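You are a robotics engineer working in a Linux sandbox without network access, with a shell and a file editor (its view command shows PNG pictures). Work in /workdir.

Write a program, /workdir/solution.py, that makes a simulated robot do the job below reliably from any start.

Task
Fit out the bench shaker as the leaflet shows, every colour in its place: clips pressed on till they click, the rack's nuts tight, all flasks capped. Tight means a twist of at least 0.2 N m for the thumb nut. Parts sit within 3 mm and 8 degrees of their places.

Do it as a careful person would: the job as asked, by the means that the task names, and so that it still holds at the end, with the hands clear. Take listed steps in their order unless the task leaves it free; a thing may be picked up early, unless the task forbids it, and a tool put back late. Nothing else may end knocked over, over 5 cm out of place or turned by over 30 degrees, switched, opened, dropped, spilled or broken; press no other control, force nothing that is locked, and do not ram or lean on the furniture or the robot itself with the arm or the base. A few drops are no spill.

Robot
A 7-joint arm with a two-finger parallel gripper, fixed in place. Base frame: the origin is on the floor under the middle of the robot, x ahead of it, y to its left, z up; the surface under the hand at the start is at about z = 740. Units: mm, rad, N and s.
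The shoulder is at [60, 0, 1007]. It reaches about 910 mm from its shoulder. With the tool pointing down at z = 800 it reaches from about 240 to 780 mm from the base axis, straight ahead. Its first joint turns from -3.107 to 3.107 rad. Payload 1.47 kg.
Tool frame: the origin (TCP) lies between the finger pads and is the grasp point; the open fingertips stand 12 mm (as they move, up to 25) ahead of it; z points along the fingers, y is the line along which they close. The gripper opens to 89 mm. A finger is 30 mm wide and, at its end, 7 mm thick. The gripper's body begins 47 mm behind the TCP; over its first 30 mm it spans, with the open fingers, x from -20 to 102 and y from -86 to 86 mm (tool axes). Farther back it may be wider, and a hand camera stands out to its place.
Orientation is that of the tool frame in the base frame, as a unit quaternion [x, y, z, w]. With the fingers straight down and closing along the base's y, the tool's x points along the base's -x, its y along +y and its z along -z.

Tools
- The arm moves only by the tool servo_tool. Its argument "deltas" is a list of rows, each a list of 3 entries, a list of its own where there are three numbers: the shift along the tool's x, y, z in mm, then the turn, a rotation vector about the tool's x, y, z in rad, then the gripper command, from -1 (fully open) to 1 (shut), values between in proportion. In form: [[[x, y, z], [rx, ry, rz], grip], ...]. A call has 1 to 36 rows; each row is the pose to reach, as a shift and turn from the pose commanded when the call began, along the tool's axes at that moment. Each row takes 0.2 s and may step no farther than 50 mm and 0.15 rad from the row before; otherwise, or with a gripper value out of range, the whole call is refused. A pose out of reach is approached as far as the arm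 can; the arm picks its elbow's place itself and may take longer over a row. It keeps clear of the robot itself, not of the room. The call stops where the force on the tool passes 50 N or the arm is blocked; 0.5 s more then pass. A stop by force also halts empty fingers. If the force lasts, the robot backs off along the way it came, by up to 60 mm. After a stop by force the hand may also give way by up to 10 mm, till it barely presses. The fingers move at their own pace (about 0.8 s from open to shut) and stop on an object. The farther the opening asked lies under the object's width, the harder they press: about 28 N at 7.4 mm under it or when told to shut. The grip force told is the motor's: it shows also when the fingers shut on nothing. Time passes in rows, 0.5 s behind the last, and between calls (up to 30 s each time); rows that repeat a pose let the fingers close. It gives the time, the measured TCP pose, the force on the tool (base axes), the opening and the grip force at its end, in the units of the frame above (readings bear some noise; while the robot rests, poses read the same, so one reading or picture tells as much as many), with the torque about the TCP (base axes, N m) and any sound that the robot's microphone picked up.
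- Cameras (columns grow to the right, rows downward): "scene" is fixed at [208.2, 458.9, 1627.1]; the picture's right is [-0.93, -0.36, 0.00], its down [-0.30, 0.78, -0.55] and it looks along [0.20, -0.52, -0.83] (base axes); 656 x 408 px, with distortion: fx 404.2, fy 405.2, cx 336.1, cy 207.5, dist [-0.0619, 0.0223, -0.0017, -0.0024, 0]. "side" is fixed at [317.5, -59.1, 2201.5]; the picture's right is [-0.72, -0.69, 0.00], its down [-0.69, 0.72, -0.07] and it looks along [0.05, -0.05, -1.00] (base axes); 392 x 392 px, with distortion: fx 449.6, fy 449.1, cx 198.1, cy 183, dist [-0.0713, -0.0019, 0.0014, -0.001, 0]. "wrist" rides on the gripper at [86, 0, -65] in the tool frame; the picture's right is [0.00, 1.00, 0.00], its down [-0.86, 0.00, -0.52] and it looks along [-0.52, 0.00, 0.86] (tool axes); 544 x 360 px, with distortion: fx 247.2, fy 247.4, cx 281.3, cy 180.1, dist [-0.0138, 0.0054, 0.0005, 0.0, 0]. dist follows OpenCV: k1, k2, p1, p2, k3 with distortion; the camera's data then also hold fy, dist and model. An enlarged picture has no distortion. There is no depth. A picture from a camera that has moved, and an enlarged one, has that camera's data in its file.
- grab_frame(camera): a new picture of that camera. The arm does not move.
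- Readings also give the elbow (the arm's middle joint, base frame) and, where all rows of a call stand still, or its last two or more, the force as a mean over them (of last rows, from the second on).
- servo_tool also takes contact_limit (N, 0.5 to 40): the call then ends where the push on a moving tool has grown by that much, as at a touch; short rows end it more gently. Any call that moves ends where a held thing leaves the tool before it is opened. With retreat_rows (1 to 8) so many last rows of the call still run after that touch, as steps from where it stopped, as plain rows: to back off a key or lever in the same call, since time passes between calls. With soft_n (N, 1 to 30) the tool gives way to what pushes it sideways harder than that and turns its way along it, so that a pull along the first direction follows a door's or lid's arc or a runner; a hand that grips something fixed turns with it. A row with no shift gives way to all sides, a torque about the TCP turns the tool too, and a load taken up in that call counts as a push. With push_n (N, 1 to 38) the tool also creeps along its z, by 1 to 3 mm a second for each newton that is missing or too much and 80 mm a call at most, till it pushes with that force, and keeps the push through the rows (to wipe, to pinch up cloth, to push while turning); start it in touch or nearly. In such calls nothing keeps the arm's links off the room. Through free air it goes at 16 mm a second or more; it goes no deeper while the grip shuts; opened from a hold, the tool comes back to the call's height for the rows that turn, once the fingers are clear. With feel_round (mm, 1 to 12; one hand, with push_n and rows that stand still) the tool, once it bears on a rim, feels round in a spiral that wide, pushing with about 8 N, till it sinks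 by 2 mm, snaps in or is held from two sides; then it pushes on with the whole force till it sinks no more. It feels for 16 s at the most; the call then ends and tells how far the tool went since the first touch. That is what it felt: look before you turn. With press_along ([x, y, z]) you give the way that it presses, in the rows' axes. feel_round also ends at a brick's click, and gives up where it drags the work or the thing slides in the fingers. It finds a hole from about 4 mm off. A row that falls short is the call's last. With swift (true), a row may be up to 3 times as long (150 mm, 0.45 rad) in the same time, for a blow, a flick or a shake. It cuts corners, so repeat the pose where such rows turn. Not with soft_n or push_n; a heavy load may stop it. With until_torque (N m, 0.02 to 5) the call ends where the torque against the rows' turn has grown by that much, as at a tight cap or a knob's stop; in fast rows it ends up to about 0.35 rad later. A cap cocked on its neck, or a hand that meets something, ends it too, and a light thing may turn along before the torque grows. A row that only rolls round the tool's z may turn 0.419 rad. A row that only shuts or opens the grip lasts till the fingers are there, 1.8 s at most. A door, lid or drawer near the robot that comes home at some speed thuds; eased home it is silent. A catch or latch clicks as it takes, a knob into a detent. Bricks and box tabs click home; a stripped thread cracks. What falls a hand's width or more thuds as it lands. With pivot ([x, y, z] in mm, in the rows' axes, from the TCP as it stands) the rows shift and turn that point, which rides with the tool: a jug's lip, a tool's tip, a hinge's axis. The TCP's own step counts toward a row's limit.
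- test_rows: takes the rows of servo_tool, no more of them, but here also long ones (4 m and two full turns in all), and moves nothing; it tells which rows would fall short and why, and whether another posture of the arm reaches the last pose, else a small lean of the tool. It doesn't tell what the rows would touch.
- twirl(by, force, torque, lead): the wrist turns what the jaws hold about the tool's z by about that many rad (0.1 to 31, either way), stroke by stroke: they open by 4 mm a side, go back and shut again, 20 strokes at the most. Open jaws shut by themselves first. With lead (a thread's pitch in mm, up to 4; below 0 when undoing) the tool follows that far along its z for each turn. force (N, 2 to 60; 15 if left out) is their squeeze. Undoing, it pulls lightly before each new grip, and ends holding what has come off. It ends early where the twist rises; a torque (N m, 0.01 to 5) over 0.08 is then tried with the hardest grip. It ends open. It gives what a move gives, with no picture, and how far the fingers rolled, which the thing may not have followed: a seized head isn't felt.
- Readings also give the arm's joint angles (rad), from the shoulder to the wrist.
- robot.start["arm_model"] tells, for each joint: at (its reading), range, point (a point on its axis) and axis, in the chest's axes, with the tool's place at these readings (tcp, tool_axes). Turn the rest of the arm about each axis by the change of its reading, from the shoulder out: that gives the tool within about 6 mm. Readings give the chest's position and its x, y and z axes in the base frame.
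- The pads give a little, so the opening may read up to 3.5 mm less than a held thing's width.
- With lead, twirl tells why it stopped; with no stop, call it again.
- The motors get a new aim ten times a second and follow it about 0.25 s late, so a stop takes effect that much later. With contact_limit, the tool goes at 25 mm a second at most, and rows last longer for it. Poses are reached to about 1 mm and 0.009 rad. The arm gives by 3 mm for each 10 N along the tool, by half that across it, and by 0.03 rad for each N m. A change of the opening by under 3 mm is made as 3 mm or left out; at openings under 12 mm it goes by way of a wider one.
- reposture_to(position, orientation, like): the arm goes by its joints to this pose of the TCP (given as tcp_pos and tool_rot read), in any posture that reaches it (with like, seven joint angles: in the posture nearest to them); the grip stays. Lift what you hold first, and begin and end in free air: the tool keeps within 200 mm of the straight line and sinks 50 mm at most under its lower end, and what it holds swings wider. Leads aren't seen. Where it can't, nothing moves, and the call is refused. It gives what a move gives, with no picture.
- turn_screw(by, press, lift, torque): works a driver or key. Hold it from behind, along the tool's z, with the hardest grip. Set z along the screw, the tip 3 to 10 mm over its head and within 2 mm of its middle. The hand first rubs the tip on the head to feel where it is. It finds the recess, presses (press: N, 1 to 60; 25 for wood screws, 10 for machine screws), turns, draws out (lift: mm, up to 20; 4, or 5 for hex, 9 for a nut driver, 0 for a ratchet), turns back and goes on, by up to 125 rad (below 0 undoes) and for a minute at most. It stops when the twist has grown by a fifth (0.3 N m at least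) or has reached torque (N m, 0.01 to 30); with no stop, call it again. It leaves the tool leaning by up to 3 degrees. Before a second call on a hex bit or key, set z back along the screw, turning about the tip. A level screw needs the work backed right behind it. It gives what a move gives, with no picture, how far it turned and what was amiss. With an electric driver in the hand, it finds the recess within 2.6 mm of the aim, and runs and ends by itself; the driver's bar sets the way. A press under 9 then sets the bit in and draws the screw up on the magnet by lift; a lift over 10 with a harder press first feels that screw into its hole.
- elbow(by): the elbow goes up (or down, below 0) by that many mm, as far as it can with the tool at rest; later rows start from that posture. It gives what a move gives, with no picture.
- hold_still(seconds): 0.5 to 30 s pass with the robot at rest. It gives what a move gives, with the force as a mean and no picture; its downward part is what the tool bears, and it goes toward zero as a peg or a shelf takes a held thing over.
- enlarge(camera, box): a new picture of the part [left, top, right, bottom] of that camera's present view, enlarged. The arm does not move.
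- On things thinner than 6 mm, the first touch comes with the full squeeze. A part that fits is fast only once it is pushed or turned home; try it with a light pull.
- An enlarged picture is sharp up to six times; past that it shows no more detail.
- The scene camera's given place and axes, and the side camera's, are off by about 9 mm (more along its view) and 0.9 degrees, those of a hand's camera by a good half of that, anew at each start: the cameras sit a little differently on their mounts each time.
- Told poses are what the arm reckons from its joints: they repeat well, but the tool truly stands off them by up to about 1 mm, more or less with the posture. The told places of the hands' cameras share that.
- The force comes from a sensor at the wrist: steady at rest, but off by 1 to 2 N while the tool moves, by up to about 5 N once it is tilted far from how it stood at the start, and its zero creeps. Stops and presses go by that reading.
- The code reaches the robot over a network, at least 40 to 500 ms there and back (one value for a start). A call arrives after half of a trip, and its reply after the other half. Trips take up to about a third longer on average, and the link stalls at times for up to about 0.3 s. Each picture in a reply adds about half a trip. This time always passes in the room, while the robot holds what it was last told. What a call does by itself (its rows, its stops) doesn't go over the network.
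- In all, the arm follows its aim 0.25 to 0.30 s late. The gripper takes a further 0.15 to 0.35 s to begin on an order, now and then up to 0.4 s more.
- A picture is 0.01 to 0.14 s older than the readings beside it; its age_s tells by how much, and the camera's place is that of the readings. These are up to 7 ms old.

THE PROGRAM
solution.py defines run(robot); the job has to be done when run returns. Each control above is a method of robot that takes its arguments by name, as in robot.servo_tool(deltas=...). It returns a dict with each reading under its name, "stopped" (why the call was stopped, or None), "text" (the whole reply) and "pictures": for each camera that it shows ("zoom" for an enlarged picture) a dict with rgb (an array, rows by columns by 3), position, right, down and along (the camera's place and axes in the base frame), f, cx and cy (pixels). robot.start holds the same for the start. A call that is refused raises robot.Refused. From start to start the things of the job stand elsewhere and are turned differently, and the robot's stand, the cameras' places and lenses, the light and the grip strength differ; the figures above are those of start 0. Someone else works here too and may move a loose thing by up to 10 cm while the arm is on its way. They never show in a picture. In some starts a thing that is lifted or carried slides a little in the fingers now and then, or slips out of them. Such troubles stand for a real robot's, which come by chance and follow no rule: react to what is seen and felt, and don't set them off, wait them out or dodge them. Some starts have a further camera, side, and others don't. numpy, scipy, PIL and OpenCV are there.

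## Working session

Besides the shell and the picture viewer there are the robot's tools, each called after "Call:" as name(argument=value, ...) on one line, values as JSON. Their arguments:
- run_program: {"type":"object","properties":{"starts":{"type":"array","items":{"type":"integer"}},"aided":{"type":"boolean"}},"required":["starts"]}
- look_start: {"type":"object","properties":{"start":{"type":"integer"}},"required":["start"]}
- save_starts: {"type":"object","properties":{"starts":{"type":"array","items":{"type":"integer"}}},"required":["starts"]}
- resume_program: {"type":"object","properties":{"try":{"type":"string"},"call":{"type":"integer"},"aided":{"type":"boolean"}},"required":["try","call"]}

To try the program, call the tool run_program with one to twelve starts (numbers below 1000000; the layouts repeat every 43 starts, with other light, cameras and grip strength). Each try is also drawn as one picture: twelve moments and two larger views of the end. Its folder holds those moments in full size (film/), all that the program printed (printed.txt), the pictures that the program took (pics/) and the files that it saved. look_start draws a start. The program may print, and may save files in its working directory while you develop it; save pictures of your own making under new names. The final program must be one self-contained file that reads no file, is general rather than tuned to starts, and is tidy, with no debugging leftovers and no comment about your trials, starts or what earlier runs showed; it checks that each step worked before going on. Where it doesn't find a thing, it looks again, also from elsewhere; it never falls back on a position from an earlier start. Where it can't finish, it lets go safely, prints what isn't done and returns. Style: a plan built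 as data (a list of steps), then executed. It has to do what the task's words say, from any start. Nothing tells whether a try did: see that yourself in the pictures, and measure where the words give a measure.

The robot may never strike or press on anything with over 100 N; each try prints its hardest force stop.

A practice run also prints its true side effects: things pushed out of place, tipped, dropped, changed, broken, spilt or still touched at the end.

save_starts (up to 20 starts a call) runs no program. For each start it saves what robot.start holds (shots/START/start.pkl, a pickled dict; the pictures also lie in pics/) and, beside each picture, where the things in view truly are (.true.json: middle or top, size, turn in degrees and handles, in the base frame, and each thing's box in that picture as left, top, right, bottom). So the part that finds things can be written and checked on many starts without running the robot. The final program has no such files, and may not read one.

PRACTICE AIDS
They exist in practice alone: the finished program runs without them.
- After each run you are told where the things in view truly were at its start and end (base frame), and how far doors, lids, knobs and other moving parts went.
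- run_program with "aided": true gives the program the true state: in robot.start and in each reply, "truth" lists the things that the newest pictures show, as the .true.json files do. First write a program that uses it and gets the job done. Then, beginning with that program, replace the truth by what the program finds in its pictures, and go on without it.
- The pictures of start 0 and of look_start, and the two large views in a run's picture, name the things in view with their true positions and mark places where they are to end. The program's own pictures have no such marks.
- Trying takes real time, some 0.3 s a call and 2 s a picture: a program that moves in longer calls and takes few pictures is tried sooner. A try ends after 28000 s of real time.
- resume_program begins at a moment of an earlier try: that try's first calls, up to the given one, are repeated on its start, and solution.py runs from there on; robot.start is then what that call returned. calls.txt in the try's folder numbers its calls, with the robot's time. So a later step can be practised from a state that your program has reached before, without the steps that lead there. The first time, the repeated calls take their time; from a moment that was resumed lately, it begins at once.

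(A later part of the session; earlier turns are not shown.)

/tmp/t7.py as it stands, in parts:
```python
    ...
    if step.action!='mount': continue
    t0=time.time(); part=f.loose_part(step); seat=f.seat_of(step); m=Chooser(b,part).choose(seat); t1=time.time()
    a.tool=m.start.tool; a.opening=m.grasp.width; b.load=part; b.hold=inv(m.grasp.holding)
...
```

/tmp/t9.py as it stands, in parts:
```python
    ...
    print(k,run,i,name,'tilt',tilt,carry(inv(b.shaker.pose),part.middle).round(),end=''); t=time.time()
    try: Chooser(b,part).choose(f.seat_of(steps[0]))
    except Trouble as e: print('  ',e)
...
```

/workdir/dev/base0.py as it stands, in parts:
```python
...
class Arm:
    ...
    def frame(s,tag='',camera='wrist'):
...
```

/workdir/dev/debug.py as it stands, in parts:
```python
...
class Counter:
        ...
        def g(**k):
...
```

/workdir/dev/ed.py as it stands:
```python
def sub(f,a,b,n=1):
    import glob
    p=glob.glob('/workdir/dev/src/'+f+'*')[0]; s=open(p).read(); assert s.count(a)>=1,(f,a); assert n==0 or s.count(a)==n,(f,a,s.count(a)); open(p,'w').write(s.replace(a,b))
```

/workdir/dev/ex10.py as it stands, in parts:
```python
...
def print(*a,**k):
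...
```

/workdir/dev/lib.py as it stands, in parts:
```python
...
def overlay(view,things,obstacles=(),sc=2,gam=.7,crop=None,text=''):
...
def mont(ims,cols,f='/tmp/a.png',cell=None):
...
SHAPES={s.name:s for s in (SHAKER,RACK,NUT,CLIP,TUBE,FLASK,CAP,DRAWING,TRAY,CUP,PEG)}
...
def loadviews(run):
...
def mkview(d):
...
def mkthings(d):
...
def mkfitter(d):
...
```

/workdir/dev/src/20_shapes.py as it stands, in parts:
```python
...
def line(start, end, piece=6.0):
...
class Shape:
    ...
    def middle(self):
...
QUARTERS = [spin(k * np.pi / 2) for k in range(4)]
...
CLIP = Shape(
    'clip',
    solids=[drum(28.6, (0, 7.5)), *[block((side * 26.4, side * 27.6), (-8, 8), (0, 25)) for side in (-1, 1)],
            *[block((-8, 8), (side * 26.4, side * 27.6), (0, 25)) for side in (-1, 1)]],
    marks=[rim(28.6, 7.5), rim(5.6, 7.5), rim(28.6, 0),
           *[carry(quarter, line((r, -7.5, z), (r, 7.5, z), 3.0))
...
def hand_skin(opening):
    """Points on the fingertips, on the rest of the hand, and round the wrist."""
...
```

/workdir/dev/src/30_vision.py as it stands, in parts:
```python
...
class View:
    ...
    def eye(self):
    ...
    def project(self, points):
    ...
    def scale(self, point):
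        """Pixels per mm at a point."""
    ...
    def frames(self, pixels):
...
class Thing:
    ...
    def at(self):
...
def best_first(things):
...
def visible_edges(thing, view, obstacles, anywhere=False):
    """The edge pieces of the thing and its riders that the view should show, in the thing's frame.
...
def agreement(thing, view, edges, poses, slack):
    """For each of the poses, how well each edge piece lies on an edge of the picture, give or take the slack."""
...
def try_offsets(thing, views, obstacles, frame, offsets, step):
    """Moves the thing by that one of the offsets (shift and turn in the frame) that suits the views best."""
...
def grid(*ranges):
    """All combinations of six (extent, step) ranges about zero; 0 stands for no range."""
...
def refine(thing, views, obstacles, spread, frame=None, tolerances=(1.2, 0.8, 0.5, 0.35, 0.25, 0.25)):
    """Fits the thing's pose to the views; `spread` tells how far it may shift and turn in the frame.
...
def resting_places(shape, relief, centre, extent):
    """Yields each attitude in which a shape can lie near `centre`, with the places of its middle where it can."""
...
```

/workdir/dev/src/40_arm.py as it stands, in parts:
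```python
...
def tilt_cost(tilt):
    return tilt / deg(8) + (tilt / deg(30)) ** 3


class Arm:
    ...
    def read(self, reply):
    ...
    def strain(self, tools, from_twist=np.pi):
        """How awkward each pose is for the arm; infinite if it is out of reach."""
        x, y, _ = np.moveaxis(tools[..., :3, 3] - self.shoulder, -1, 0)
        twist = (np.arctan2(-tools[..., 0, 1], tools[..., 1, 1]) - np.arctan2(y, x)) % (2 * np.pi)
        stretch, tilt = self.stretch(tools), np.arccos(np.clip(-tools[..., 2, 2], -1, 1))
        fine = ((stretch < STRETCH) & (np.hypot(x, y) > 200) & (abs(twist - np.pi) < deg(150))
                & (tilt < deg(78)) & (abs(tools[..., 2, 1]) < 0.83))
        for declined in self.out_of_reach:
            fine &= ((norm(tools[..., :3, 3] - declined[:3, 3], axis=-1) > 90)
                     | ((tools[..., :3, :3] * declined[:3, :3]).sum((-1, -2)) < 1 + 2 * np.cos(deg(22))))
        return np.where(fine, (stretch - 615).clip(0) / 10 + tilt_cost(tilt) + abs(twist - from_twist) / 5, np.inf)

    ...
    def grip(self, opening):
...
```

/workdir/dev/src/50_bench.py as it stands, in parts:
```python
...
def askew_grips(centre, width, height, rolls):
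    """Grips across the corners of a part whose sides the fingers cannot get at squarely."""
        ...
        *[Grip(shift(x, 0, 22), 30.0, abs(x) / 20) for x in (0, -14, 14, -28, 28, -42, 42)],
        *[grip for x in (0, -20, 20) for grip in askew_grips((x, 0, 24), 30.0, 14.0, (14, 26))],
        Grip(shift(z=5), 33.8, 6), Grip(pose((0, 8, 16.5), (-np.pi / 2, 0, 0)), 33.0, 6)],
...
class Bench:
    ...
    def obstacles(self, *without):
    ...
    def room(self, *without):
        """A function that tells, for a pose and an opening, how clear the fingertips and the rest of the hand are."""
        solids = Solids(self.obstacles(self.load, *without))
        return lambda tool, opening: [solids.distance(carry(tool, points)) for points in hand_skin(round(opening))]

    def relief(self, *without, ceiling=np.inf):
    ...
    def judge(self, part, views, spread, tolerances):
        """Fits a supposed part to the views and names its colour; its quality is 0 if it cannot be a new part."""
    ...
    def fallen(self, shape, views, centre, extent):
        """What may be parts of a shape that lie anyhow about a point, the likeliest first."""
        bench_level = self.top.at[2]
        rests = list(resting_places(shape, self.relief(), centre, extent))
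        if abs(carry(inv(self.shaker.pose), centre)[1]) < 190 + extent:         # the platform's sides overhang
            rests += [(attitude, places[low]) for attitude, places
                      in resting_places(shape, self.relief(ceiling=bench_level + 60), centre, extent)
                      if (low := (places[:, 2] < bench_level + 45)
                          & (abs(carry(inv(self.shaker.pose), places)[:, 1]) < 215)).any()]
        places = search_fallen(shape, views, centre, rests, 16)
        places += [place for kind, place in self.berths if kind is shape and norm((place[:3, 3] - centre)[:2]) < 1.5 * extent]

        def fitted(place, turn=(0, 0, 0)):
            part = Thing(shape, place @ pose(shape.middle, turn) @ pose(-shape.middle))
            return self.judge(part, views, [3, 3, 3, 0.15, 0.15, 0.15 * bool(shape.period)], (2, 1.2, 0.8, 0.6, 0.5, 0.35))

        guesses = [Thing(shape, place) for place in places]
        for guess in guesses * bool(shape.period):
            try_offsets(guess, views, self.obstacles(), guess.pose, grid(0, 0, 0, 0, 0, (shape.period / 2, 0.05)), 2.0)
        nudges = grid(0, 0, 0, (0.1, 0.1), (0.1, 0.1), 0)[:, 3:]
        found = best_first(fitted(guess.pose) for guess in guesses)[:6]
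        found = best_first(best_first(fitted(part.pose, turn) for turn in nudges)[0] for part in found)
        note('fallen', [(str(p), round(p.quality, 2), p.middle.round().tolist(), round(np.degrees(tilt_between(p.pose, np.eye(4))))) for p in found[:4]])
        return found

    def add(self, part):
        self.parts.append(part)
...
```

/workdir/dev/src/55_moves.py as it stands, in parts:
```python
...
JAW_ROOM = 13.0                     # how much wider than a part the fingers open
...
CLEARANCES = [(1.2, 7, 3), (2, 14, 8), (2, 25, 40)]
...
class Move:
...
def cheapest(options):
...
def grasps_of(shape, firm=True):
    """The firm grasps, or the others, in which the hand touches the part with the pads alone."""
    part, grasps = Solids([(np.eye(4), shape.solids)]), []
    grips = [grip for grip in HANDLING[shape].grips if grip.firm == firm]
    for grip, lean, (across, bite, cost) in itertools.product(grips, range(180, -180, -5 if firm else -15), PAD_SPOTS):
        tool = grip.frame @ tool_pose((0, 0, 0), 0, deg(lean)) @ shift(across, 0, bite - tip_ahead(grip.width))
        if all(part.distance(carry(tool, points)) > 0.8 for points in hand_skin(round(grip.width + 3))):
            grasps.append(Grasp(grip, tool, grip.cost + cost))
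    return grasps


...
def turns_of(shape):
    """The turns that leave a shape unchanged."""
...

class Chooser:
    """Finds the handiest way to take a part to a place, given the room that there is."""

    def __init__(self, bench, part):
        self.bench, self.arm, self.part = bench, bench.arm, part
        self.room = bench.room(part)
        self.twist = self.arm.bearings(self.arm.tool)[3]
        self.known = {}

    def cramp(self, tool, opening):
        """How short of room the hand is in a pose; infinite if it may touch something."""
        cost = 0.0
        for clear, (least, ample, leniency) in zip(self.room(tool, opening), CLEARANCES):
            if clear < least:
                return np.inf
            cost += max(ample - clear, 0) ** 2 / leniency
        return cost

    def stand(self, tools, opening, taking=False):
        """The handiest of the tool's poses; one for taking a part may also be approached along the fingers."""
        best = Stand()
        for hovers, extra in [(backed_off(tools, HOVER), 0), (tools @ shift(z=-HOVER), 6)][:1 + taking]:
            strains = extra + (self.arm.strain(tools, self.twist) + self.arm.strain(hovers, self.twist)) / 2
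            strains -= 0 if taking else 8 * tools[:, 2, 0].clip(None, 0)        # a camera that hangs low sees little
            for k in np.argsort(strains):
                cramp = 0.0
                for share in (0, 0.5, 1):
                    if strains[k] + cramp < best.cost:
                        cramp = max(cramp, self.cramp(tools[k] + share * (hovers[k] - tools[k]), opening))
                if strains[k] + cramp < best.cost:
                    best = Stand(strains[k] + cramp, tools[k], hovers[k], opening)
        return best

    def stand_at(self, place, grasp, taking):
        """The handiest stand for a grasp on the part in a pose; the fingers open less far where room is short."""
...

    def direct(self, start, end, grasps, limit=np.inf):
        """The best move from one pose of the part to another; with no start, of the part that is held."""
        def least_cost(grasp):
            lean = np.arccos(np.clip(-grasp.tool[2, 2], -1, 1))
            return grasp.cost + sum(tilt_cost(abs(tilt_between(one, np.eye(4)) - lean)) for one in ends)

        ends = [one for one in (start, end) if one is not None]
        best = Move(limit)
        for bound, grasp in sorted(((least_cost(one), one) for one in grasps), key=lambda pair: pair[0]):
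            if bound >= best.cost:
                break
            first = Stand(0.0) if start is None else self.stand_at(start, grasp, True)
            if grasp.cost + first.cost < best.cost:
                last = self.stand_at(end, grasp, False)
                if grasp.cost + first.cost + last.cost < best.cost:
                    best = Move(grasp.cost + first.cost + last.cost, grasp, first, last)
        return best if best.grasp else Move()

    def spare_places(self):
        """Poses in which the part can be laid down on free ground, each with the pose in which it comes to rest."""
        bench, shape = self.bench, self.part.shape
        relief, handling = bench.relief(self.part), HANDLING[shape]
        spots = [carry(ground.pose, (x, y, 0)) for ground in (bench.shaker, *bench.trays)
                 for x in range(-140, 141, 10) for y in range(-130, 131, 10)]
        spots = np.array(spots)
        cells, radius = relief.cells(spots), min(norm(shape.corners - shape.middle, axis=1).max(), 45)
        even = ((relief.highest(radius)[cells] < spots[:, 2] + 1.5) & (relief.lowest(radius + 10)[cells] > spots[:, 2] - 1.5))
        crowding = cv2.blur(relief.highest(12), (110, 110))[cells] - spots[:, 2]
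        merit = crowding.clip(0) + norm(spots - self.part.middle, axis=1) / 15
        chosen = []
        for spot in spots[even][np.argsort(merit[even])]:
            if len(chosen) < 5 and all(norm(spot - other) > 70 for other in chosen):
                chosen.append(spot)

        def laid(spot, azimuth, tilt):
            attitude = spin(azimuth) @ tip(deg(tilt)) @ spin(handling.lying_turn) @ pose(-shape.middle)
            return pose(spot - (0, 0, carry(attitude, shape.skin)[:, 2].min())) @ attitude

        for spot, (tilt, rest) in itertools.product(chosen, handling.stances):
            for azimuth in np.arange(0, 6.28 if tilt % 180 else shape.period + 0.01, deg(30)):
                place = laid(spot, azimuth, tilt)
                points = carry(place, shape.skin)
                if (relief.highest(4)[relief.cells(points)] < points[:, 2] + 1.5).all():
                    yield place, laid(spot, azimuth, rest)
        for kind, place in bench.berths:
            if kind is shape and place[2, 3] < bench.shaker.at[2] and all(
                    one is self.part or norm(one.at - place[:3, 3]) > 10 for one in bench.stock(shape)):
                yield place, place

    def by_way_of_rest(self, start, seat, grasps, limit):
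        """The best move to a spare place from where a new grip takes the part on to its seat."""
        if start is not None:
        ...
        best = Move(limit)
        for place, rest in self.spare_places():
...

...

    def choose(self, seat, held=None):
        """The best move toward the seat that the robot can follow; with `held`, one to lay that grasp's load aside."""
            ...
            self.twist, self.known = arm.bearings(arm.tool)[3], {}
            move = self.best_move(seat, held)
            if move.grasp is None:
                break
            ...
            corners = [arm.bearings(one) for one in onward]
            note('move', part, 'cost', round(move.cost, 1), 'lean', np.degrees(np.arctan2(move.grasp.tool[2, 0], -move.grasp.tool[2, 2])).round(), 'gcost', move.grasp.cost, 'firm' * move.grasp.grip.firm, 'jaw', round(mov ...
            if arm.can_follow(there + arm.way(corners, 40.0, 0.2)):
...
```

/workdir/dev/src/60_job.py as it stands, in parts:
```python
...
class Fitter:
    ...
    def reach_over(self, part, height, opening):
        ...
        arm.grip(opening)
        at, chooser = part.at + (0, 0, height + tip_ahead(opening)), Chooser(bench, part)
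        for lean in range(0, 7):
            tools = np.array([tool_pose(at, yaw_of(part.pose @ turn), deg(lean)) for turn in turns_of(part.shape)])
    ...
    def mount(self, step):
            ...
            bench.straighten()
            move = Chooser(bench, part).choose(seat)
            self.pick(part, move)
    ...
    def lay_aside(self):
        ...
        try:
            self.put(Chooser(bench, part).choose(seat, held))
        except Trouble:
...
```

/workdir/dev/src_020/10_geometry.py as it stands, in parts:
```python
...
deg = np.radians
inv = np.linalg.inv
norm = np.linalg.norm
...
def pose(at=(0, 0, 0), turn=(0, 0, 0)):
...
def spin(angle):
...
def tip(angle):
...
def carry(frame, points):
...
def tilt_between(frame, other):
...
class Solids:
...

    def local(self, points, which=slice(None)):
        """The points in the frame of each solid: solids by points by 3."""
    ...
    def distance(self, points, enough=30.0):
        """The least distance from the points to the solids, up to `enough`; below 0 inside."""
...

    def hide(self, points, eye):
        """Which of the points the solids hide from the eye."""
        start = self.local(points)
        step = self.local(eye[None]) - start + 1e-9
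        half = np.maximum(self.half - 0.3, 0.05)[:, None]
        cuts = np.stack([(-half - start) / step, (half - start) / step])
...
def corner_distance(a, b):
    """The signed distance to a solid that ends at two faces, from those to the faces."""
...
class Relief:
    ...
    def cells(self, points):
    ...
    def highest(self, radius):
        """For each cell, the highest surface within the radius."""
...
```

```bash
cd /workdir && python3 - <<'E'
exec(open('/workdir/dev/ed.py').read())
p='/workdir/dev/src/55_moves.py'; s=open(p).read()
a=s.index("    def cramp(self"); b=s.index("    def stand(self")
s=s[:a]+s[b:]
s=s.replace("cramp = max(cramp, self.cramp(tools[k] + share * (hovers[k] - tools[k]), opening))","cramp = max(cramp, cramp_cost(self.room(tools[k] + share * (hovers[k] - tools[k]), opening)))")
s=s.replace("    return grasps\n","    return tuple(grasps)\n")
s=s.replace('''class Chooser:''','''def cramp_cost(clearances):
    """How short of room the hand is with these clearances of its parts; infinite if it may touch something."""
    cost = 0.0
    for clear, (least, ample, leniency) in zip(clearances, CLEARANCES):
        cost = cost + np.where(clear < least, np.inf, np.maximum(ample - clear, 0) ** 2 / leniency)
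        if np.isinf(cost).all():
            break
    return cost


@lru_cache(maxsize=64)
def least_costs(shape, grasps, up, on_ground):
    """What a stand costs at least with each grasp, for a part in whose frame `up` is the vertical."""
    verticals = (np.r_[up, -(shape.skin @ up).min()] @ turns_of(shape)) @ np.array([one.tool for one in grasps])
    costs = tilt_cost(np.arccos(np.clip(-verticals[..., 2], -1, 1)))
    for cost, vertical, grasp in zip(costs, verticals, grasps * on_ground):
        cost += cramp_cost((points @ vertical[:, :3].T).min(0) + vertical[:, 3]
                           for points in hand_skin(round(grasp.grip.width + JAW_ROOM)))
    return costs.min(1)


class Chooser:''')
a=s.index("    def direct(self"); b=s.index("    def spare_places")
s=s[:a]+'''    def direct(self, start, end, grasps, limit=np.inf):
        """The best move from one pose of the part to another; with no start, of the part that is held."""
        ends = [(place, taking, place is not self.part.pose and place is not self.seat)
                for place, taking in ((start, True), (end, False)) if place is not None]
        ends.sort(key=lambda one: one[2])
        least = [least_costs(self.part.shape, grasps, tuple(place[2, :3].round(3)), spare) for place, _, spare in ends]
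        bounds, best = sum(least) + [grasp.cost for grasp in grasps], Move(limit)
        for k in itertools.takewhile(lambda k: bounds[k] < best.cost, np.argsort(bounds, kind='stable')):
            cost, stands = bounds[k], {}
            for (place, taking, _), costs in zip(ends, least):
                if cost < best.cost:
                    stands[taking] = self.stand_at(place, grasps[k], taking)
                    cost += stands[taking].cost - costs[k]
            if cost < best.cost:
                best = Move(cost, grasps[k], stands.get(True), stands[False])
        return best if best.grasp else Move()

'''+s[b:]
a=s.index("    def by_way_of_rest"); b=s.index("    def choose")
s=s[:a]+'''    def by_way_of_rest(self, start, grasps, limit=np.inf):
        """The best move to a spare place from where a new grip takes the part on to its seat."""
        best = Move(limit)
        for place, rest in self.spare_places():
            extra = 10 + tilt_between(place, rest) / deg(3)
            move = self.direct(start, place, grasps, 0.93 * best.cost - extra)
            if move.grasp:
                move.cost += extra
                onward = self.direct(rest, self.seat, grasps_of(self.part.shape), 0.93 * best.cost - move.cost)
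                move.cost += min(onward.cost, 200 + tilt_between(rest, self.seat) / deg(2))
                best = cheapest([best, move])
        return best if best.grasp else Move()

    def best_move(self):
        start, shape = self.part.pose, self.part.shape
        move = self.direct(start, self.seat, grasps_of(shape))
        for grasps, worth in ((grasps_of(shape), 50), (grasps_of(shape, firm=False), 80)):
            if grasps and move.cost > worth:
                move = cheapest([move, self.by_way_of_rest(start, grasps, move.cost)])
        return move

'''+s[b:]
s=s.replace("def choose(self, seat, held=None)","def choose(self, held=None)").replace("move = self.best_move(seat, held)","move = self.by_way_of_rest(None, (held,)) if held else self.best_move()")
s=s.replace("""    def __init__(self, bench, part):
        self.bench, self.arm, self.part = bench, bench.arm, part
""","""    def __init__(self, bench, part, seat):
        self.bench, self.arm, self.part, self.seat = bench, bench.arm, part, seat
""").replace("take a part to a place, given","take a part to its seat, given").replace("round(move.start.opening - move.grasp.grip.width)","move.start and round(move.start.opening - move.grasp.grip.width)")
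s=s.replace("""        for spot, (tilt, rest) in itertools.product(chosen, handling.stances):
""","""        ground = relief.highest(4)
        for spot, (tilt, rest) in itertools.product(chosen, handling.stances):
""").replace("(relief.highest(4)[relief.cells(points)]","(ground[relief.cells(points)]").replace("carry(ground.pose, (x, y, 0)) for ground in","carry(floor.pose, (x, y, 0)) for floor in")
open(p,'w').write(s)
sub('40',"    return tilt / deg(8) + (tilt / deg(30)) ** 3","    return np.where(tilt < deg(78), tilt / deg(8) + (tilt / deg(30)) ** 3, np.inf)")
sub('40',"""(abs(twist - np.pi) < deg(150))
                & (tilt < deg(78)) & (abs(tools[..., 2, 1]) < 0.83))""","""(abs(twist - np.pi) < deg(150))
                & (abs(tools[..., 2, 1]) < 0.83))""")
sub('60',"Chooser(bench, part).choose(seat, held)","Chooser(bench, part, seat).choose(held)")
sub('60',"Chooser(bench, part).choose(seat)","Chooser(bench, part, seat).choose()")
sub('60',"Chooser(bench, part)\n","Chooser(bench, part, part.pose)\n")
E
sed -i 's/Chooser(b,part).choose(f.seat_of(steps\[0\]))/Chooser(b,part,f.seat_of(steps[0])).choose()/' /tmp/t9.py; sed -i 's/Chooser(b,part).choose(seat)/Chooser(b,part,seat).choose()/' /tmp/t7.py; cp /tmp/t7.py /tmp/t8.py /tmp/t9.py dev/; timeout 560 python3 -u /tmp/t9.py
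```

```text
0 020_start45 49 nut tilt 100 [ 14. 186. -53.]     cost 43 lean -100 gcost 4 firm jaw 13 from [72 0 -0 -0] to [ 90 0 -19 0] place [ 5 89 7] tilt 80
     t 22
1 020_start45 56 nut tilt 80 [  2. 108.  12.]     cost 25 lean 65 gcost 2 firm jaw 13 from [238 1 -15 -0] to [122 -0 65 -0] place [52 93 13] tilt 0
2 020_start45 189 blue flask tilt 95 [  37. -204.  -47.]     cost 59 lean -105 gcost 2 firm jaw 13 from [101 0 -10 -0] to [218 0 -3 0] place [ 79 -285 -43] tilt 102
     t 11
3 020_start45 204 blue cap tilt 180 [  6. 107.  12.]     cost 307 lean 180 gcost 2 firm jaw 13 from [152 -0 -0 0] to [152 -0 -0 0] place [ 10 100 25] tilt 180
     t 75
4 020_start45 211 blue cap tilt 90 [  5. 387. -55.]     cost 54 lean 105 gcost 4 firm jaw 13 from [159 -0 15 -0] to [278 -0 0 0] place [-51 375 -50] tilt 105
     t 43
5 020_start45 221 blue cap tilt 89 [-130. -279.  -56.]     cost 25 lean 50 gcost 4 firm jaw 13 from [ 41 -0 -39 0] to [81 -0 50 -0] place [ -42 -117 66] tilt 0
6 020_start45 238 blue cap tilt 180 [-134. -284.  -56.]     cost 61 lean 140 gcost 4 firm jaw 13 from [311 -0 -40 0] to [160 -0 35 0] place [-147 -268 -49] tilt 105
     t 33
7 020_start45 245 blue cap tilt 90 [-139. -296.  -54.]     cost 29 lean 65 gcost 5 firm jaw 13 from [284 0 -25 -0] to [218 0 65 0] place [ -42 -117 66] tilt 0
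     t 17
8 020_start47 199 yellow flask tilt 78 [-40. -58.  41.]     cost 15 lean 35 gcost 0 firm jaw 13 from [111 0 -43 -0] to [106 -0 35 -0] place [-42 39 8] tilt 0
9 020_start47 234 yellow cap tilt 90 [-17. 229. -55.]     cost 52 lean 50 gcost 7 firm jaw 6 from [252 -14 -40 5] to [274 0 50 0] place [-42 39 66] tilt 0
     t 37
10 020_start51 39 nut tilt 155 [ 16. 219. -44.]     cost 58 lean 145 gcost 10 firm jaw 13 from [ 76 1 -10 -0] to [64 -0 40 -0] place [ 10 127 23] tilt 105
     t 19
11 020_start51 46 nut tilt 80 [-29.   7.  12.]     cost 21 lean 45 gcost 4 firm jaw 13 from [ 94 0 -35 -0] to [95 0 45 0] place [52 93 13] tilt 0
12 020_start51 157 yellow flask tilt 93 [-27.  56.  31.]     cost 93 lean 145 gcost 7 firm jaw 13 from [256 14 52 7] to [232 -0 43 0] place [-198 -254 -44] tilt 102
     t 9
13 020_start51 164 yellow flask tilt 101 [-153. -253.  -51.]     cost 33 lean 65 gcost 7 firm jaw 13 from [325 -0 -36 0] to [288 0 65 0] place [-42 39 8] tilt 0
14 020_start51 250 red cap tilt 90 [143. 242. -59.]     cost 62 lean -165 gcost 13 jaw 13 from [191 0 15 0] to [150 -0 0 0] place [ 6 423 -55] tilt 90
     t 119
15 020_start55 49 nut tilt 89 [ 29. 105.  13.]     cost 28 lean 40 gcost 7 firm jaw 13 from [330 0 -49 -0] to [144 0 40 0] place [52 93 13] tilt 0
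16 020_start55 157 green flask tilt 99 [ -39. -268.  -51.]     cost 39 lean 60 gcost 7 firm jaw 13 from [140 -0 -39 0] to [177 0 60 0] place [-42 -39 8] tilt 0
17 020_start55 215 green cap tilt 90 [ 19. -39.  15.]     cost 69 lean -90 gcost 13 jaw 13 from [205 10 11 1] to [80 0 0 -0] place [ 1 -285 -55] tilt 90
     t 136
18 020_start57 39 nut tilt 47 [  0. 174. -44.]     cost 34 lean 60 gcost 7 firm jaw 13 from [85 1 13 0] to [94 -0 60 -0] place [52 93 13] tilt 0
     t 11
19 020_start59 42 nut tilt 25 [  47. -100.   38.]     cost 3 lean -0 gcost 0 firm jaw 13 from [318 -23 10 -2] to [304 0 0 -0] place [ 52 -93 13] tilt 0
20 020_start59 105 pink tube tilt 82 [-15.   8.  14.]
```

```bash
cd /workdir && timeout 500 python3 -u -m cProfile -o /tmp/prof /tmp/t9.py 17; python3 -c "
import pstats; pstats.Stats('/tmp/prof').sort_stats('cumtime').print_stats(24)" | tail -24 | cut -c1-110
```

```text
17 020_start55 215 green cap tilt 90 [ 19. -39.  15.]     cost 69 lean -90 gcost 13 jaw 13 from [205 10 11 1] to [80 0 0 -0] place [ 1 -285 -55] tilt 90
     t 138
        1    0.000    0.000  138.431  138.431 <string>:1573(choose)
        1    0.000    0.000  138.259  138.259 <string>:1565(best_move)
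      440    0.343    0.001  136.676    0.311 <string>:1503(direct)
   187163    0.162    0.000  135.438    0.001 <string>:1491(stand_at)
     3257    0.500    0.000  135.229    0.042 <string>:1476(stand)
    38239    0.284    0.000  132.830    0.003 <string>:1029(<lambda>)
   123285   38.100    0.000  132.108    0.001 <string>:102(distance)
        2    0.003    0.002  117.541   58.771 <string>:1552(by_way_of_rest)
   217002   46.497    0.000   61.092    0.000 <string>:129(corner_distance)
   108501   26.256    0.000   26.256    0.000 <string>:98(local)
   679230    0.269    0.000   14.675    0.000 {method 'clip' of 'numpy.ndarray' objects}
   707314    5.228    0.000    5.228    0.000 {method 'reduce' of 'numpy.ufunc' objects}
   258030    0.124    0.000    3.000    0.000 {method 'min' of 'numpy.ndarray' objects}
   123296    0.059    0.000    1.901    0.000 {method 'max' of 'numpy.ndarray' objects}
    52245    0.667    0.000    1.451    0.000 <string>:1446(cramp_cost)
   129416    1.227    0.000    1.278    0.000 <string>:51(carry)
        2    0.017    0.009    1.102    0.551 <string>:1420(grasps_of)
    657/7    0.005    0.000    0.990    0.141 <frozen importlib._bootstrap>:1349(_find_and_load)
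```

```bash
cd /workdir && python3 - <<'E'
exec(open('/workdir/dev/ed.py').read())
sub('50','''        """A function that tells, for a pose and an opening, how clear the fingertips and the rest of the hand are."""''','''        """A function that tells, for a pose and an opening, how clear fingertips, hand and wrist are."""''')
sub('50',"[solids.distance(carry(tool, points)) for points in hand_skin(round(opening))]","(solids.distance(carry(tool, points)) for points in hand_skin(round(opening)))")
p='/workdir/dev/src/10_geometry.py'; s=open(p).read()
a=s.index("    def local(self"); b=s.index("    def hide(self")
s=s[:a]+'''    def distance(self, points, enough=25.0):
        """The least distance from the points to the solids, up to `enough`; below 0 inside."""
        low, high, columns = self.centre - self.extent - enough, self.centre + self.extent + enough, points.T.copy()
        near = np.flatnonzero(((high > columns.min(1)) & (low < columns.max(1))).all(1))
        solid, point = np.nonzero(((columns > low[near, :, None]) & (columns < high[near, :, None])).all(1))
        solid = near[solid]
        local = np.einsum('ni,nij->jn', points[point] - self.centre[solid], self.axes[solid])
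        x, y, z = np.abs(local) - self.half[solid].T
        side = np.where(self.round[solid], np.hypot(*local[:2]) - self.half[solid, 0], corner_distance(x, y))
        return corner_distance(side, z).min(initial=enough)

'''+s[b:]
s=s.replace("""        start = self.local(points)
        step = self.local(eye[None]) - start + 1e-9
""","""        start, step = (points - self.centre[:, None]) @ self.axes, (eye - points) @ self.axes + 1e-9
""")
open(p,'w').write(s)
sub('55',"""        crowding = cv2.blur(relief.highest(12), (110, 110))[cells] - spots[:, 2]
        merit = crowding.clip(0) + norm(spots - self.part.middle, axis=1) / 15
        chosen = []
        for spot in spots[even][np.argsort(merit[even])]:
            if len(chosen) < 5 and""","""        around = relief.highest(12)[relief.cells(spots[:, None] + grid((100, 20), (100, 20), 0, 0, 0, 0)[:, :3])]
        drawback = (around - spots[:, 2:]).clip(0).mean(1) + norm(spots - self.part.middle, axis=1) / 30
        chosen = []
        for spot in spots[even][np.argsort(drawback[even])]:
            if len(chosen) < 4 and""")
E
timeout 570 python3 -u /tmp/t9.py 0 2 3 4 9 12 14 17 20 21 22 23 24 25 26
```

```text
0 020_start45 49 nut tilt 100 [ 14. 186. -53.]     cost 43 lean -100 gcost 4 firm jaw 13 from [72 0 -0 -0] to [ 90 0 -19 0] place [ 5 89 7] tilt 80
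2 020_start45 189 blue flask tilt 95 [  37. -204.  -47.]     cost 59 lean -105 gcost 2 firm jaw 13 from [101 0 -10 -0] to [129 0 -3 -0] place [-118 -323 -43] tilt 102
3 020_start45 204 blue cap tilt 180 [  6. 107.  12.]     cost 89 lean 175 gcost 9 firm jaw 13 from [137 -0 -5 0] to [90 -0 70 0] place [-178 385 -50] tilt 105
     t 8
4 020_start45 211 blue cap tilt 90 [  5. 387. -55.]     cost 46 lean 100 gcost 4 firm jaw 13 from [159 -0 10 -0] to [277 -0 10 -0] place [-81 366 -56] tilt 90
9 020_start47 234 yellow cap tilt 90 [-17. 229. -55.]     cost 52 lean 50 gcost 7 firm jaw 6 from [252 -14 -40 5] to [274 0 50 0] place [-42 39 66] tilt 0
12 020_start51 157 yellow flask tilt 93 [-27.  56.  31.]     cost 93 lean 145 gcost 7 firm jaw 13 from [256 14 52 7] to [232 -0 43 0] place [-198 -254 -44] tilt 102
14 020_start51 250 red cap tilt 90 [143. 242. -59.]     cost 57 lean -105 gcost 13 jaw 13 from [191 0 15 0] to [224 -0 0 0] place [-53 276 -55] tilt 90
     t 18
17 020_start55 215 green cap tilt 90 [ 19. -39.  15.]     cost 67 lean -90 gcost 13 jaw 13 from [205 10 11 1] to [86 0 0 -0] place [ -68 -307 -55] tilt 90
20 020_start59 105 pink tube tilt 82 [-15.   8.  14.]     cost 84 lean -65 gcost 9 firm jaw 6 from [154 14 16 2] to [251 0 -65 -0] place [ 52 -28 5] tilt 0
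21 020_start59 134 pink tube tilt 89 [-70. 292. -61.]   the hand finds no way to move the pink tube
22 020_start59 191 green flask tilt 101 [  23. -104.   19.]     cost 67 lean 85 gcost 7 firm jaw 13 from [158 -0 -16 0] to [215 -0 65 -0] place [ 27 -274 -61] tilt 20
23 020_start59 243 yellow cap tilt 90 [ 27. 176. -59.]     cost 74 lean 115 gcost 4 firm jaw 13 from [68 -0 25 -0] to [275 -0 10 -0] place [ 65 344 -49] tilt 105
24 020_start59 265 yellow cap tilt 90 [ 31. 214. -55.]     cost 46 lean -90 gcost 5 firm jaw 13 from [247 -0 0 -0] to [60 0 0 0] place [ -0 382 -55] tilt 90
     t 17
25 020_start60 43 rack tilt 90 [82.  3. 18.]     cost 75 lean 25 gcost 13 firm jaw 13 from [94 0 24 0] to [49 49 23 11] place [12 7 10] tilt 40
26 020_start60 52 rack tilt 92 [ 80. -23.  16.]   the hand finds no way to move the rack
```

```bash
cd /workdir && cat > /tmp/t10.py <<'E'
exec(open('/workdir/dev/lib.py').read())
cases=pickle.load(open('/tmp/cases.pkl','rb')); ims=[]
for k in (21,26,23):
    run,i,name,mid,tilt,d=cases[k]
    f=mkfitter(d); b=f.bench; b.load=None
    part=min((p for p in b.parts if str(p)==name),key=lambda p:norm(p.middle-mid))
    seat=next(p for s,p in b.berths if s is part.shape)
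    c=Chooser(b,part,seat)
    for firm in (True,False):
        r=sorted((float(c.stand_at(part.pose,g,True).cost+g.cost),g.grip.frame[:3,3].tolist()) for g in grasps_of(part.shape,firm))
        print(k,firm,len(r),sum(x[0]<np.inf for x in r),r[:2])
    print(len(list(c.spare_places())))
    rel=b.relief(); X,Y=np.meshgrid(-np.arange(-120,120,.5),-np.arange(-120,120,.5),indexing='ij'); H=rel.heights[rel.cells(part.middle+np.stack([X,Y,0*X],-1)@b.shaker.pose[:3,:3].T)]
    ims.append(cv2.applyColorMap(((H-part.middle[2]+25)*3).clip(0,255).astype(np.uint8),cv2.COLORMAP_VIRIDIS))
mont(ims,3)
E
python3 /tmp/t10.py
```

```text
21 True 1865 0 [(inf, [0.0, 0.0, 24.0]), (inf, [0.0, 0.0, 24.0])]
21 False 0 0 []
70
26 True 1372 0 [(inf, [-42.0, 0.0, 22.0]), (inf, [-42.0, 0.0, 22.0])]
26 False 12 0 [(inf, [-20.0, 0.0, 24.0]), (inf, [-20.0, 0.0, 24.0])]
31
23 True 1512 29 [(29.691148228597672, [0.0, 0.0, 19.0]), (30.31946675931563, [0.0, 0.0, 19.0])]
23 False 1344 5 [(42.10941232052555, [4.440892098500626e-16, 0.0, 12.5]), (42.72639575554354, [4.440892098500626e-16, 0.0, 12.5])]
152
```

View /tmp/a.png

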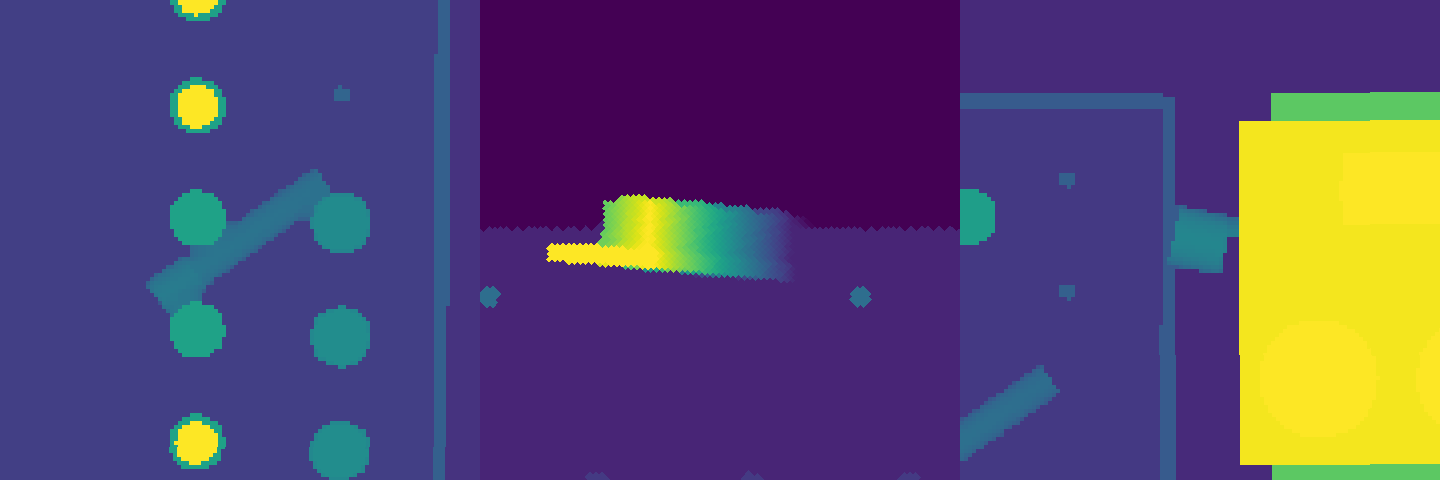

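```bash
cd /workdir && python3 - <<'E'
exec(open('/workdir/dev/ed.py').read())
sub('50',"askew_grips((x, 0, 24), 30.0, 14.0, (14, 26))","askew_grips((x, 0, 22), 30.0, 30.0, (14, 26))")
E
grep "fallen" runs/020_start57/log.txt | sed -n 3,6p | cut -c1-260; cat > /tmp/s1.py <<'E'
exec(open('/workdir/dev/lib.py').read())
V=loadviews('020_start57'); ims=[]; c=np.array([484,-314,770.])
for i in range(71,len(V)):
    v=mkview(V[i]); p=v.project(c); 
    if v.frames(p) and len(ims)<12:
        r=60*v.scale(c); im=cv2.getRectSubPix((255*(v.rgb[:,:,::-1]/255)**.6).astype(np.uint8),(int(2*r),int(2*r)),tuple(p)); im=cv2.resize(im,(300,300),interpolation=cv2.INTER_CUBIC)[::-1,::-1].copy(); cv2.putText(im,str(i),(3,14),0,.5,(0,255,255),1); ims.append(im)
mont(ims,6); print(carry(inv(mkthings(V[71])[0].pose),c))
E
python3 /tmp/s1.py
```

```text
[1085 #301 v74] fallen [('clip', 0.41, [484.0, -314.0, 770.0], 47), ('clip', 0.39, [544.0, -323.0, 771.0], 89), ('clip', 0.36, [393.0, -275.0, 764.0], 94), ('clip', 0.36, [396.0, -263.0, 769.0], 91)]
[1142 #313 v78] fallen [('clip', 0.32, [484.0, -323.0, 770.0], 87), ('clip', 0.31, [485.0, -304.0, 767.0], 93), ('clip', 0.31, [481.0, -323.0, 777.0], 65), ('clip', 0.3, [483.0, -314.0, 771.0], 47)]
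[1196 #325 v82] fallen [('clip', 0.31, [542.0, -325.0, 769.0], 89), ('clip', 0.28, [562.0, -315.0, 766.0], 103), ('clip', 0.28, [568.0, -310.0, 767.0], 100), ('clip', 0.28, [558.0, -306.0, 767.0], 107)]
[1253 #337 v86] fallen [('clip', 0.32, [396.0, -263.0, 766.0], 88), ('clip', 0.28, [394.0, -254.0, 767.0], 92), ('clip', 0.24, [392.0, -268.0, 786.0], 132), ('clip', 0.24, [396.0, -267.0, 775.0], 97)]
[ -26.462 -165.115  -44.001]
```

View /tmp/a.png

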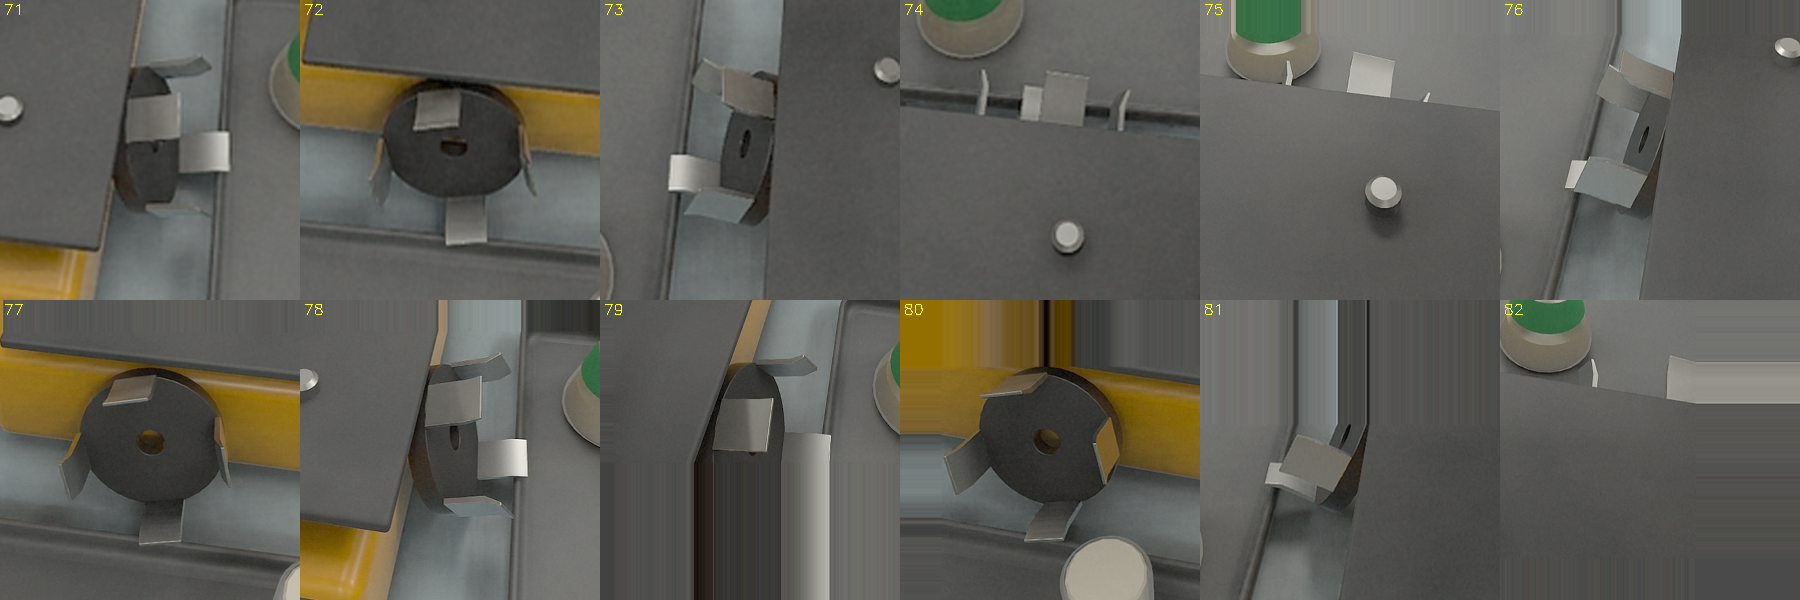

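```bash
cd /workdir && cat > /tmp/s2.py <<'E'
exec(open('/workdir/dev/lib.py').read())
V=loadviews('020_start57'); f=mkfitter(V[72]); b=f.bench
views=[mkview(V[i]) for i in range(71,79)]; S=b.shaker.pose; obs=b.obstacles()
res=[]
for tilt in (55,62,70,78):
  for az in (-100,-90,-80):
    t=Thing(CLIP,S@pose((-26,-167,-43))@spin(deg(az))@tip(deg(tilt))@pose(-CLIP.middle))
    try_offsets(t,views,obs,pose(t.middle),grid((10,2),(10,2),(10,2),0,0,0),2.0)
    refine(t,views,obs,[3,3,3,.15,.15,.15],t.pose@pose(CLIP.middle),(2,1.2,.8,.6,.5,.35)); res.append(t)
t=best_first(res)[0]; print([round(x.quality,2) for x in best_first(res)],carry(inv(S),t.middle),t.middle,np.degrees(tilt_between(t.pose,np.eye(4))))
pickle.dump(t.pose,open('/tmp/clip57.pkl','wb'))
P=carry(inv(S)@t.pose,CLIP.skin); print(P[P[:,1].argmax()],P[P[:,2].argmin()])
for vs in (views[:4],views[4:]): print(b.judge(Thing(CLIP,t.pose),vs,[3,3,3,.15,.15,.15],(2,1.2,.8,.6,.5,.35)).quality)
rests=list(resting_places(CLIP,b.relief(ceiling=b.top.at[2]+60),t.middle,24))
for a,p in rests:
    if tilt_between(a,t.pose)<deg(9): print(np.degrees(tilt_between(a,t.pose)).round(),norm(p-t.middle,axis=1).min().round(1),end='|')
mont([overlay(v,[t],obs,sc=2,crop=25) for v in views[:4]+views[5:]],7,cell=(260,300))
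E
python3 /tmp/s2.py
```

```text
[0.53, 0.4, 0.34, 0.32, 0.3, 0.29, 0.29, 0.26, 0.23, 0.22, 0.2, 0.11] [ -25.774 -171.865  -34.398] [ 484.699 -320.749  779.603] 69.85008039816958
[ -27.118 -150.285  -11.887] [ -24.347 -169.975  -65.52 ]
0.47516756681903227
0.5747063213655792
9.0 6.1|8.0 14.0|6.0 10.1|4.0 14.0|7.0 6.1|6.0 8.2|9.0 5.5|8.0 8.0|6.0 5.5|4.0 14.1|7.0 10.0|6.0 12.0|9.0 7.9|8.0 10.4|6.0 9.6|4.0 14.1|7.0 10.7|9.0 10.0|8.0 12.0|6.0 10.0|4.0 8.0|7.0 5.5|6.0 8.0|
```

View /tmp/a.png

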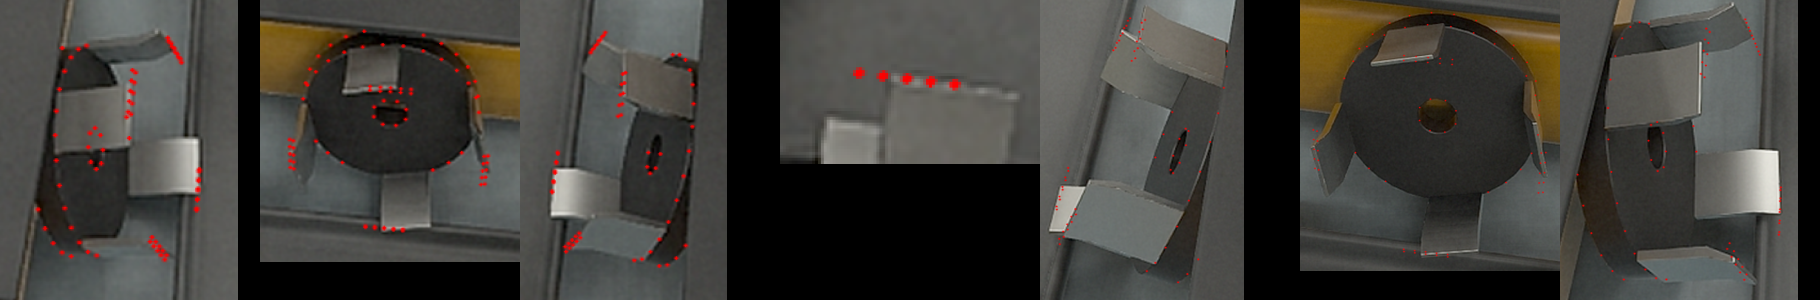

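```bash
cd /workdir && cat > /tmp/s3.py <<'E'
exec(open('/workdir/dev/lib.py').read())
V=loadviews('020_start57'); f=mkfitter(V[72]); b=f.bench
views=[mkview(V[i]) for i in (76,77,78,79,80,71,73)]; obs=b.obstacles()
t=Thing(CLIP,pickle.load(open('/tmp/clip57.pkl','rb')))
try_offsets(t,views,obs,t.pose,grid(0,0,0,0,0,(.8,.02)),2.0); refine(t,views,obs,[3,3,3,.15,.15,.15]); print(t.quality)
base=list(CLIP.marks)
def marks(r0,rk,zk,w): return [carry(q,line((a,y,za),(c,y,zc),4.0)) for q in QUARTERS for y in (-w,w) for a,za,c,zc in ((r0,8,rk,zk),(rk,zk,29.5,28.5))]
P=[27,25,20,8]
def score(P):
    sh=Shape('c',CLIP.solids,marks(*P)); x=Thing(sh,t.pose)
    return np.concatenate([agreement(x,v,visible_edges(x,v,obs),x.pose[None],0.3)[0] for v in views]).mean()
for it in range(3):
    for k in range(4):
        c=[P[:k]+[P[k]+d]+P[k+1:] for d in np.arange(-3,3.1,.25)]; P=max(c,key=score)
    CLIP.marks=base+marks(*P); refine(t,views,obs,[3,3,3,.15,.15,.15]); print(np.array(P),score(P),t.quality)
mont([overlay(v,[t],obs,sc=1.3,crop=25) for v in views[:5]],5,cell=(360,400))
E
python3 /tmp/s3.py
```

```text
0.7126077258796889
[27.5  28.   17.25  8.  ] 0.6596364485144375 0.7148775133856853
[28.75 28.   17.25  8.  ] 0.6875163900808635 0.7142098557127323
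[28.5  28.25 17.25  8.  ] 0.70004993132723 0.7150984254738116
```

View /tmp/a.png

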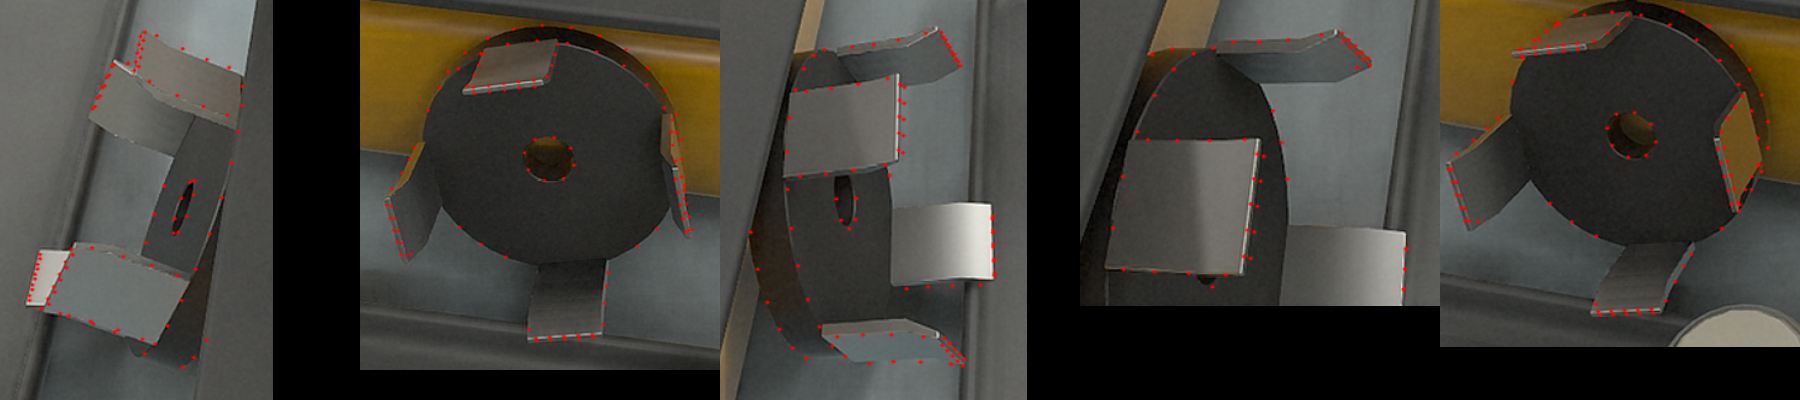

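```bash
cd /workdir && python3 - <<'E'
exec(open('/workdir/dev/ed.py').read())
p='/workdir/dev/src/50_bench.py'; s=open(p).read()
a=s.index("        places += [place for kind, place in self.berths"); b=s.index("        note('fallen'")
s=s[:a]+'''        places += [place for kind, place in self.berths
                   if kind is shape and norm((place[:3, 3] - centre)[:2]) < 1.5 * extent]
        obstacles, spread = self.obstacles(), [3, 3, 3, 0.15, 0.15, 0.15 * bool(shape.period)]
        own_turns = grid(0, 0, 0, 0, 0, (shape.period / 2, 0.05))
        wedged = grid((6, 2), (6, 2), (6, 2), (0.1, 0.1), (0.1, 0.1), 0)

        def fitted(place, *searches):
            part = Thing(shape, place)
            for offsets in (*searches, own_turns):
                try_offsets(part, views, obstacles, part.pose @ pose(shape.middle), offsets, 2.0)
            return self.judge(part, views, spread, (2, 1.2, 0.8, 0.6, 0.5, 0.35))

        nudges = grid(0, 0, 0, (0.1, 0.1), (0.1, 0.1), 0)[:, None]
        found = best_first(best_first([fitted(place), fitted(place, wedged)])[0] for place in places)[:6]
        found = best_first(best_first(fitted(part.pose, nudge) for nudge in nudges)[0] for part in found)
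'''+s[b:]
open(p,'w').write(s)
E
cat > dev/t11.py <<'E'
exec(open('/workdir/dev/lib.py').read())
import re,ast
def note(*a): pass
# regression of fallen() on all recorded close inspections
for run in sys.argv[1:]:
    V=loadviews(run); out=[]
    for l in open(f'/workdir/runs/{run}/log.txt'):
        m=re.match(r'\[\d+ #\d+ v(\d+)\] fallen (.*)',l)
        if not m or V[int(m[1])]['by']!='survey/inspect': continue
        i=int(m[1]); old=ast.literal_eval(m[2]); idx=[k for k in range(i-3,i+1) if V[k]['by']=='survey/inspect']
        b=mkfitter(V[i]).bench; shape=SHAPES[old[0][0].split()[-1]]; t=time.time()
        F=b.fallen(shape,[mkview(V[k]) for k in idx],np.array(old[0][2])+(3,-2,0),24); p=F[0]; tl=np.degrees(tilt_between(p.pose,np.eye(4)))
        other=next((x.quality for x in F if norm(x.middle-p.middle)>4 or tilt_between(x.pose,p.pose)>.3),0)
        d=norm(p.middle-old[0][2])
        out.append(f"{shape.name} {old[0][1]}>{p.quality:.2f}/{other:.2f}"+(f' v{i} d{d:.0f} t{old[0][3]}>{tl:.0f}' if d>1.6 or abs(tl-old[0][3])>2.5 else ''))
    print(run,' | '.join(out),'t',round(time.time()-t),flush=True)
E
(timeout 570 python3 dev/t11.py 020_start57 020_start45 020_start47 020_start60 > /tmp/o1 2>&1 & timeout 570 python3 dev/t11.py 020_start51 020_start55 020_start59 > /tmp/o2 2>&1; wait); cat /tmp/o1 /tmp/o2
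```

```text
020_start51 nut 0.62>0.63/0.25 | nut 0.7>0.70/0.36 | clip 0.82>0.82/0.36 | tube 0.8>0.80/0.45 | flask 0.89>0.89/0.32 | flask 0.64>0.64/0.23 | flask 0.65>0.65/0.19 | flask 0.87>0.87/0.14 | cap 0.78>0.79/0.62 | cap 0.92>0.92/0.76 | cap 0.9>0.90/0.75 | cap 0.78>0.78/0.62 t 11
020_start55 nut 0.65>0.65/0.41 | nut 0.64>0.64/0.36 | tube 0.8>0.80/0.33 | flask 0.83>0.84/0.00 | flask 0.62>0.61/0.12 | flask 0.85>0.85/0.20 | cap 0.8>0.80/0.64 | cap 0.67>0.67/0.58 | cap 0.87>0.87/0.72 t 8
020_start59 nut 0.69>0.69/0.16 | nut 0.75>0.76/0.50 | tube 0.78>0.78/0.40 | tube 0.0>0.58/0.30 v126 d46 t150>89 | tube 0.54>0.56/0.00 | tube 0.72>0.72/0.37 | tube 0.86>0.86/0.62 | flask 0.62>0.62/0.21 | flask 0.83>0.83/0.16 | cap 0.81>0.81/0.64 | cap 0.82>0.82/0.70 | cap 0.83>0.83/0.70 | cap 0.8>0.81/0.68 | cap 0.77>0.77/0.63 t 12
```

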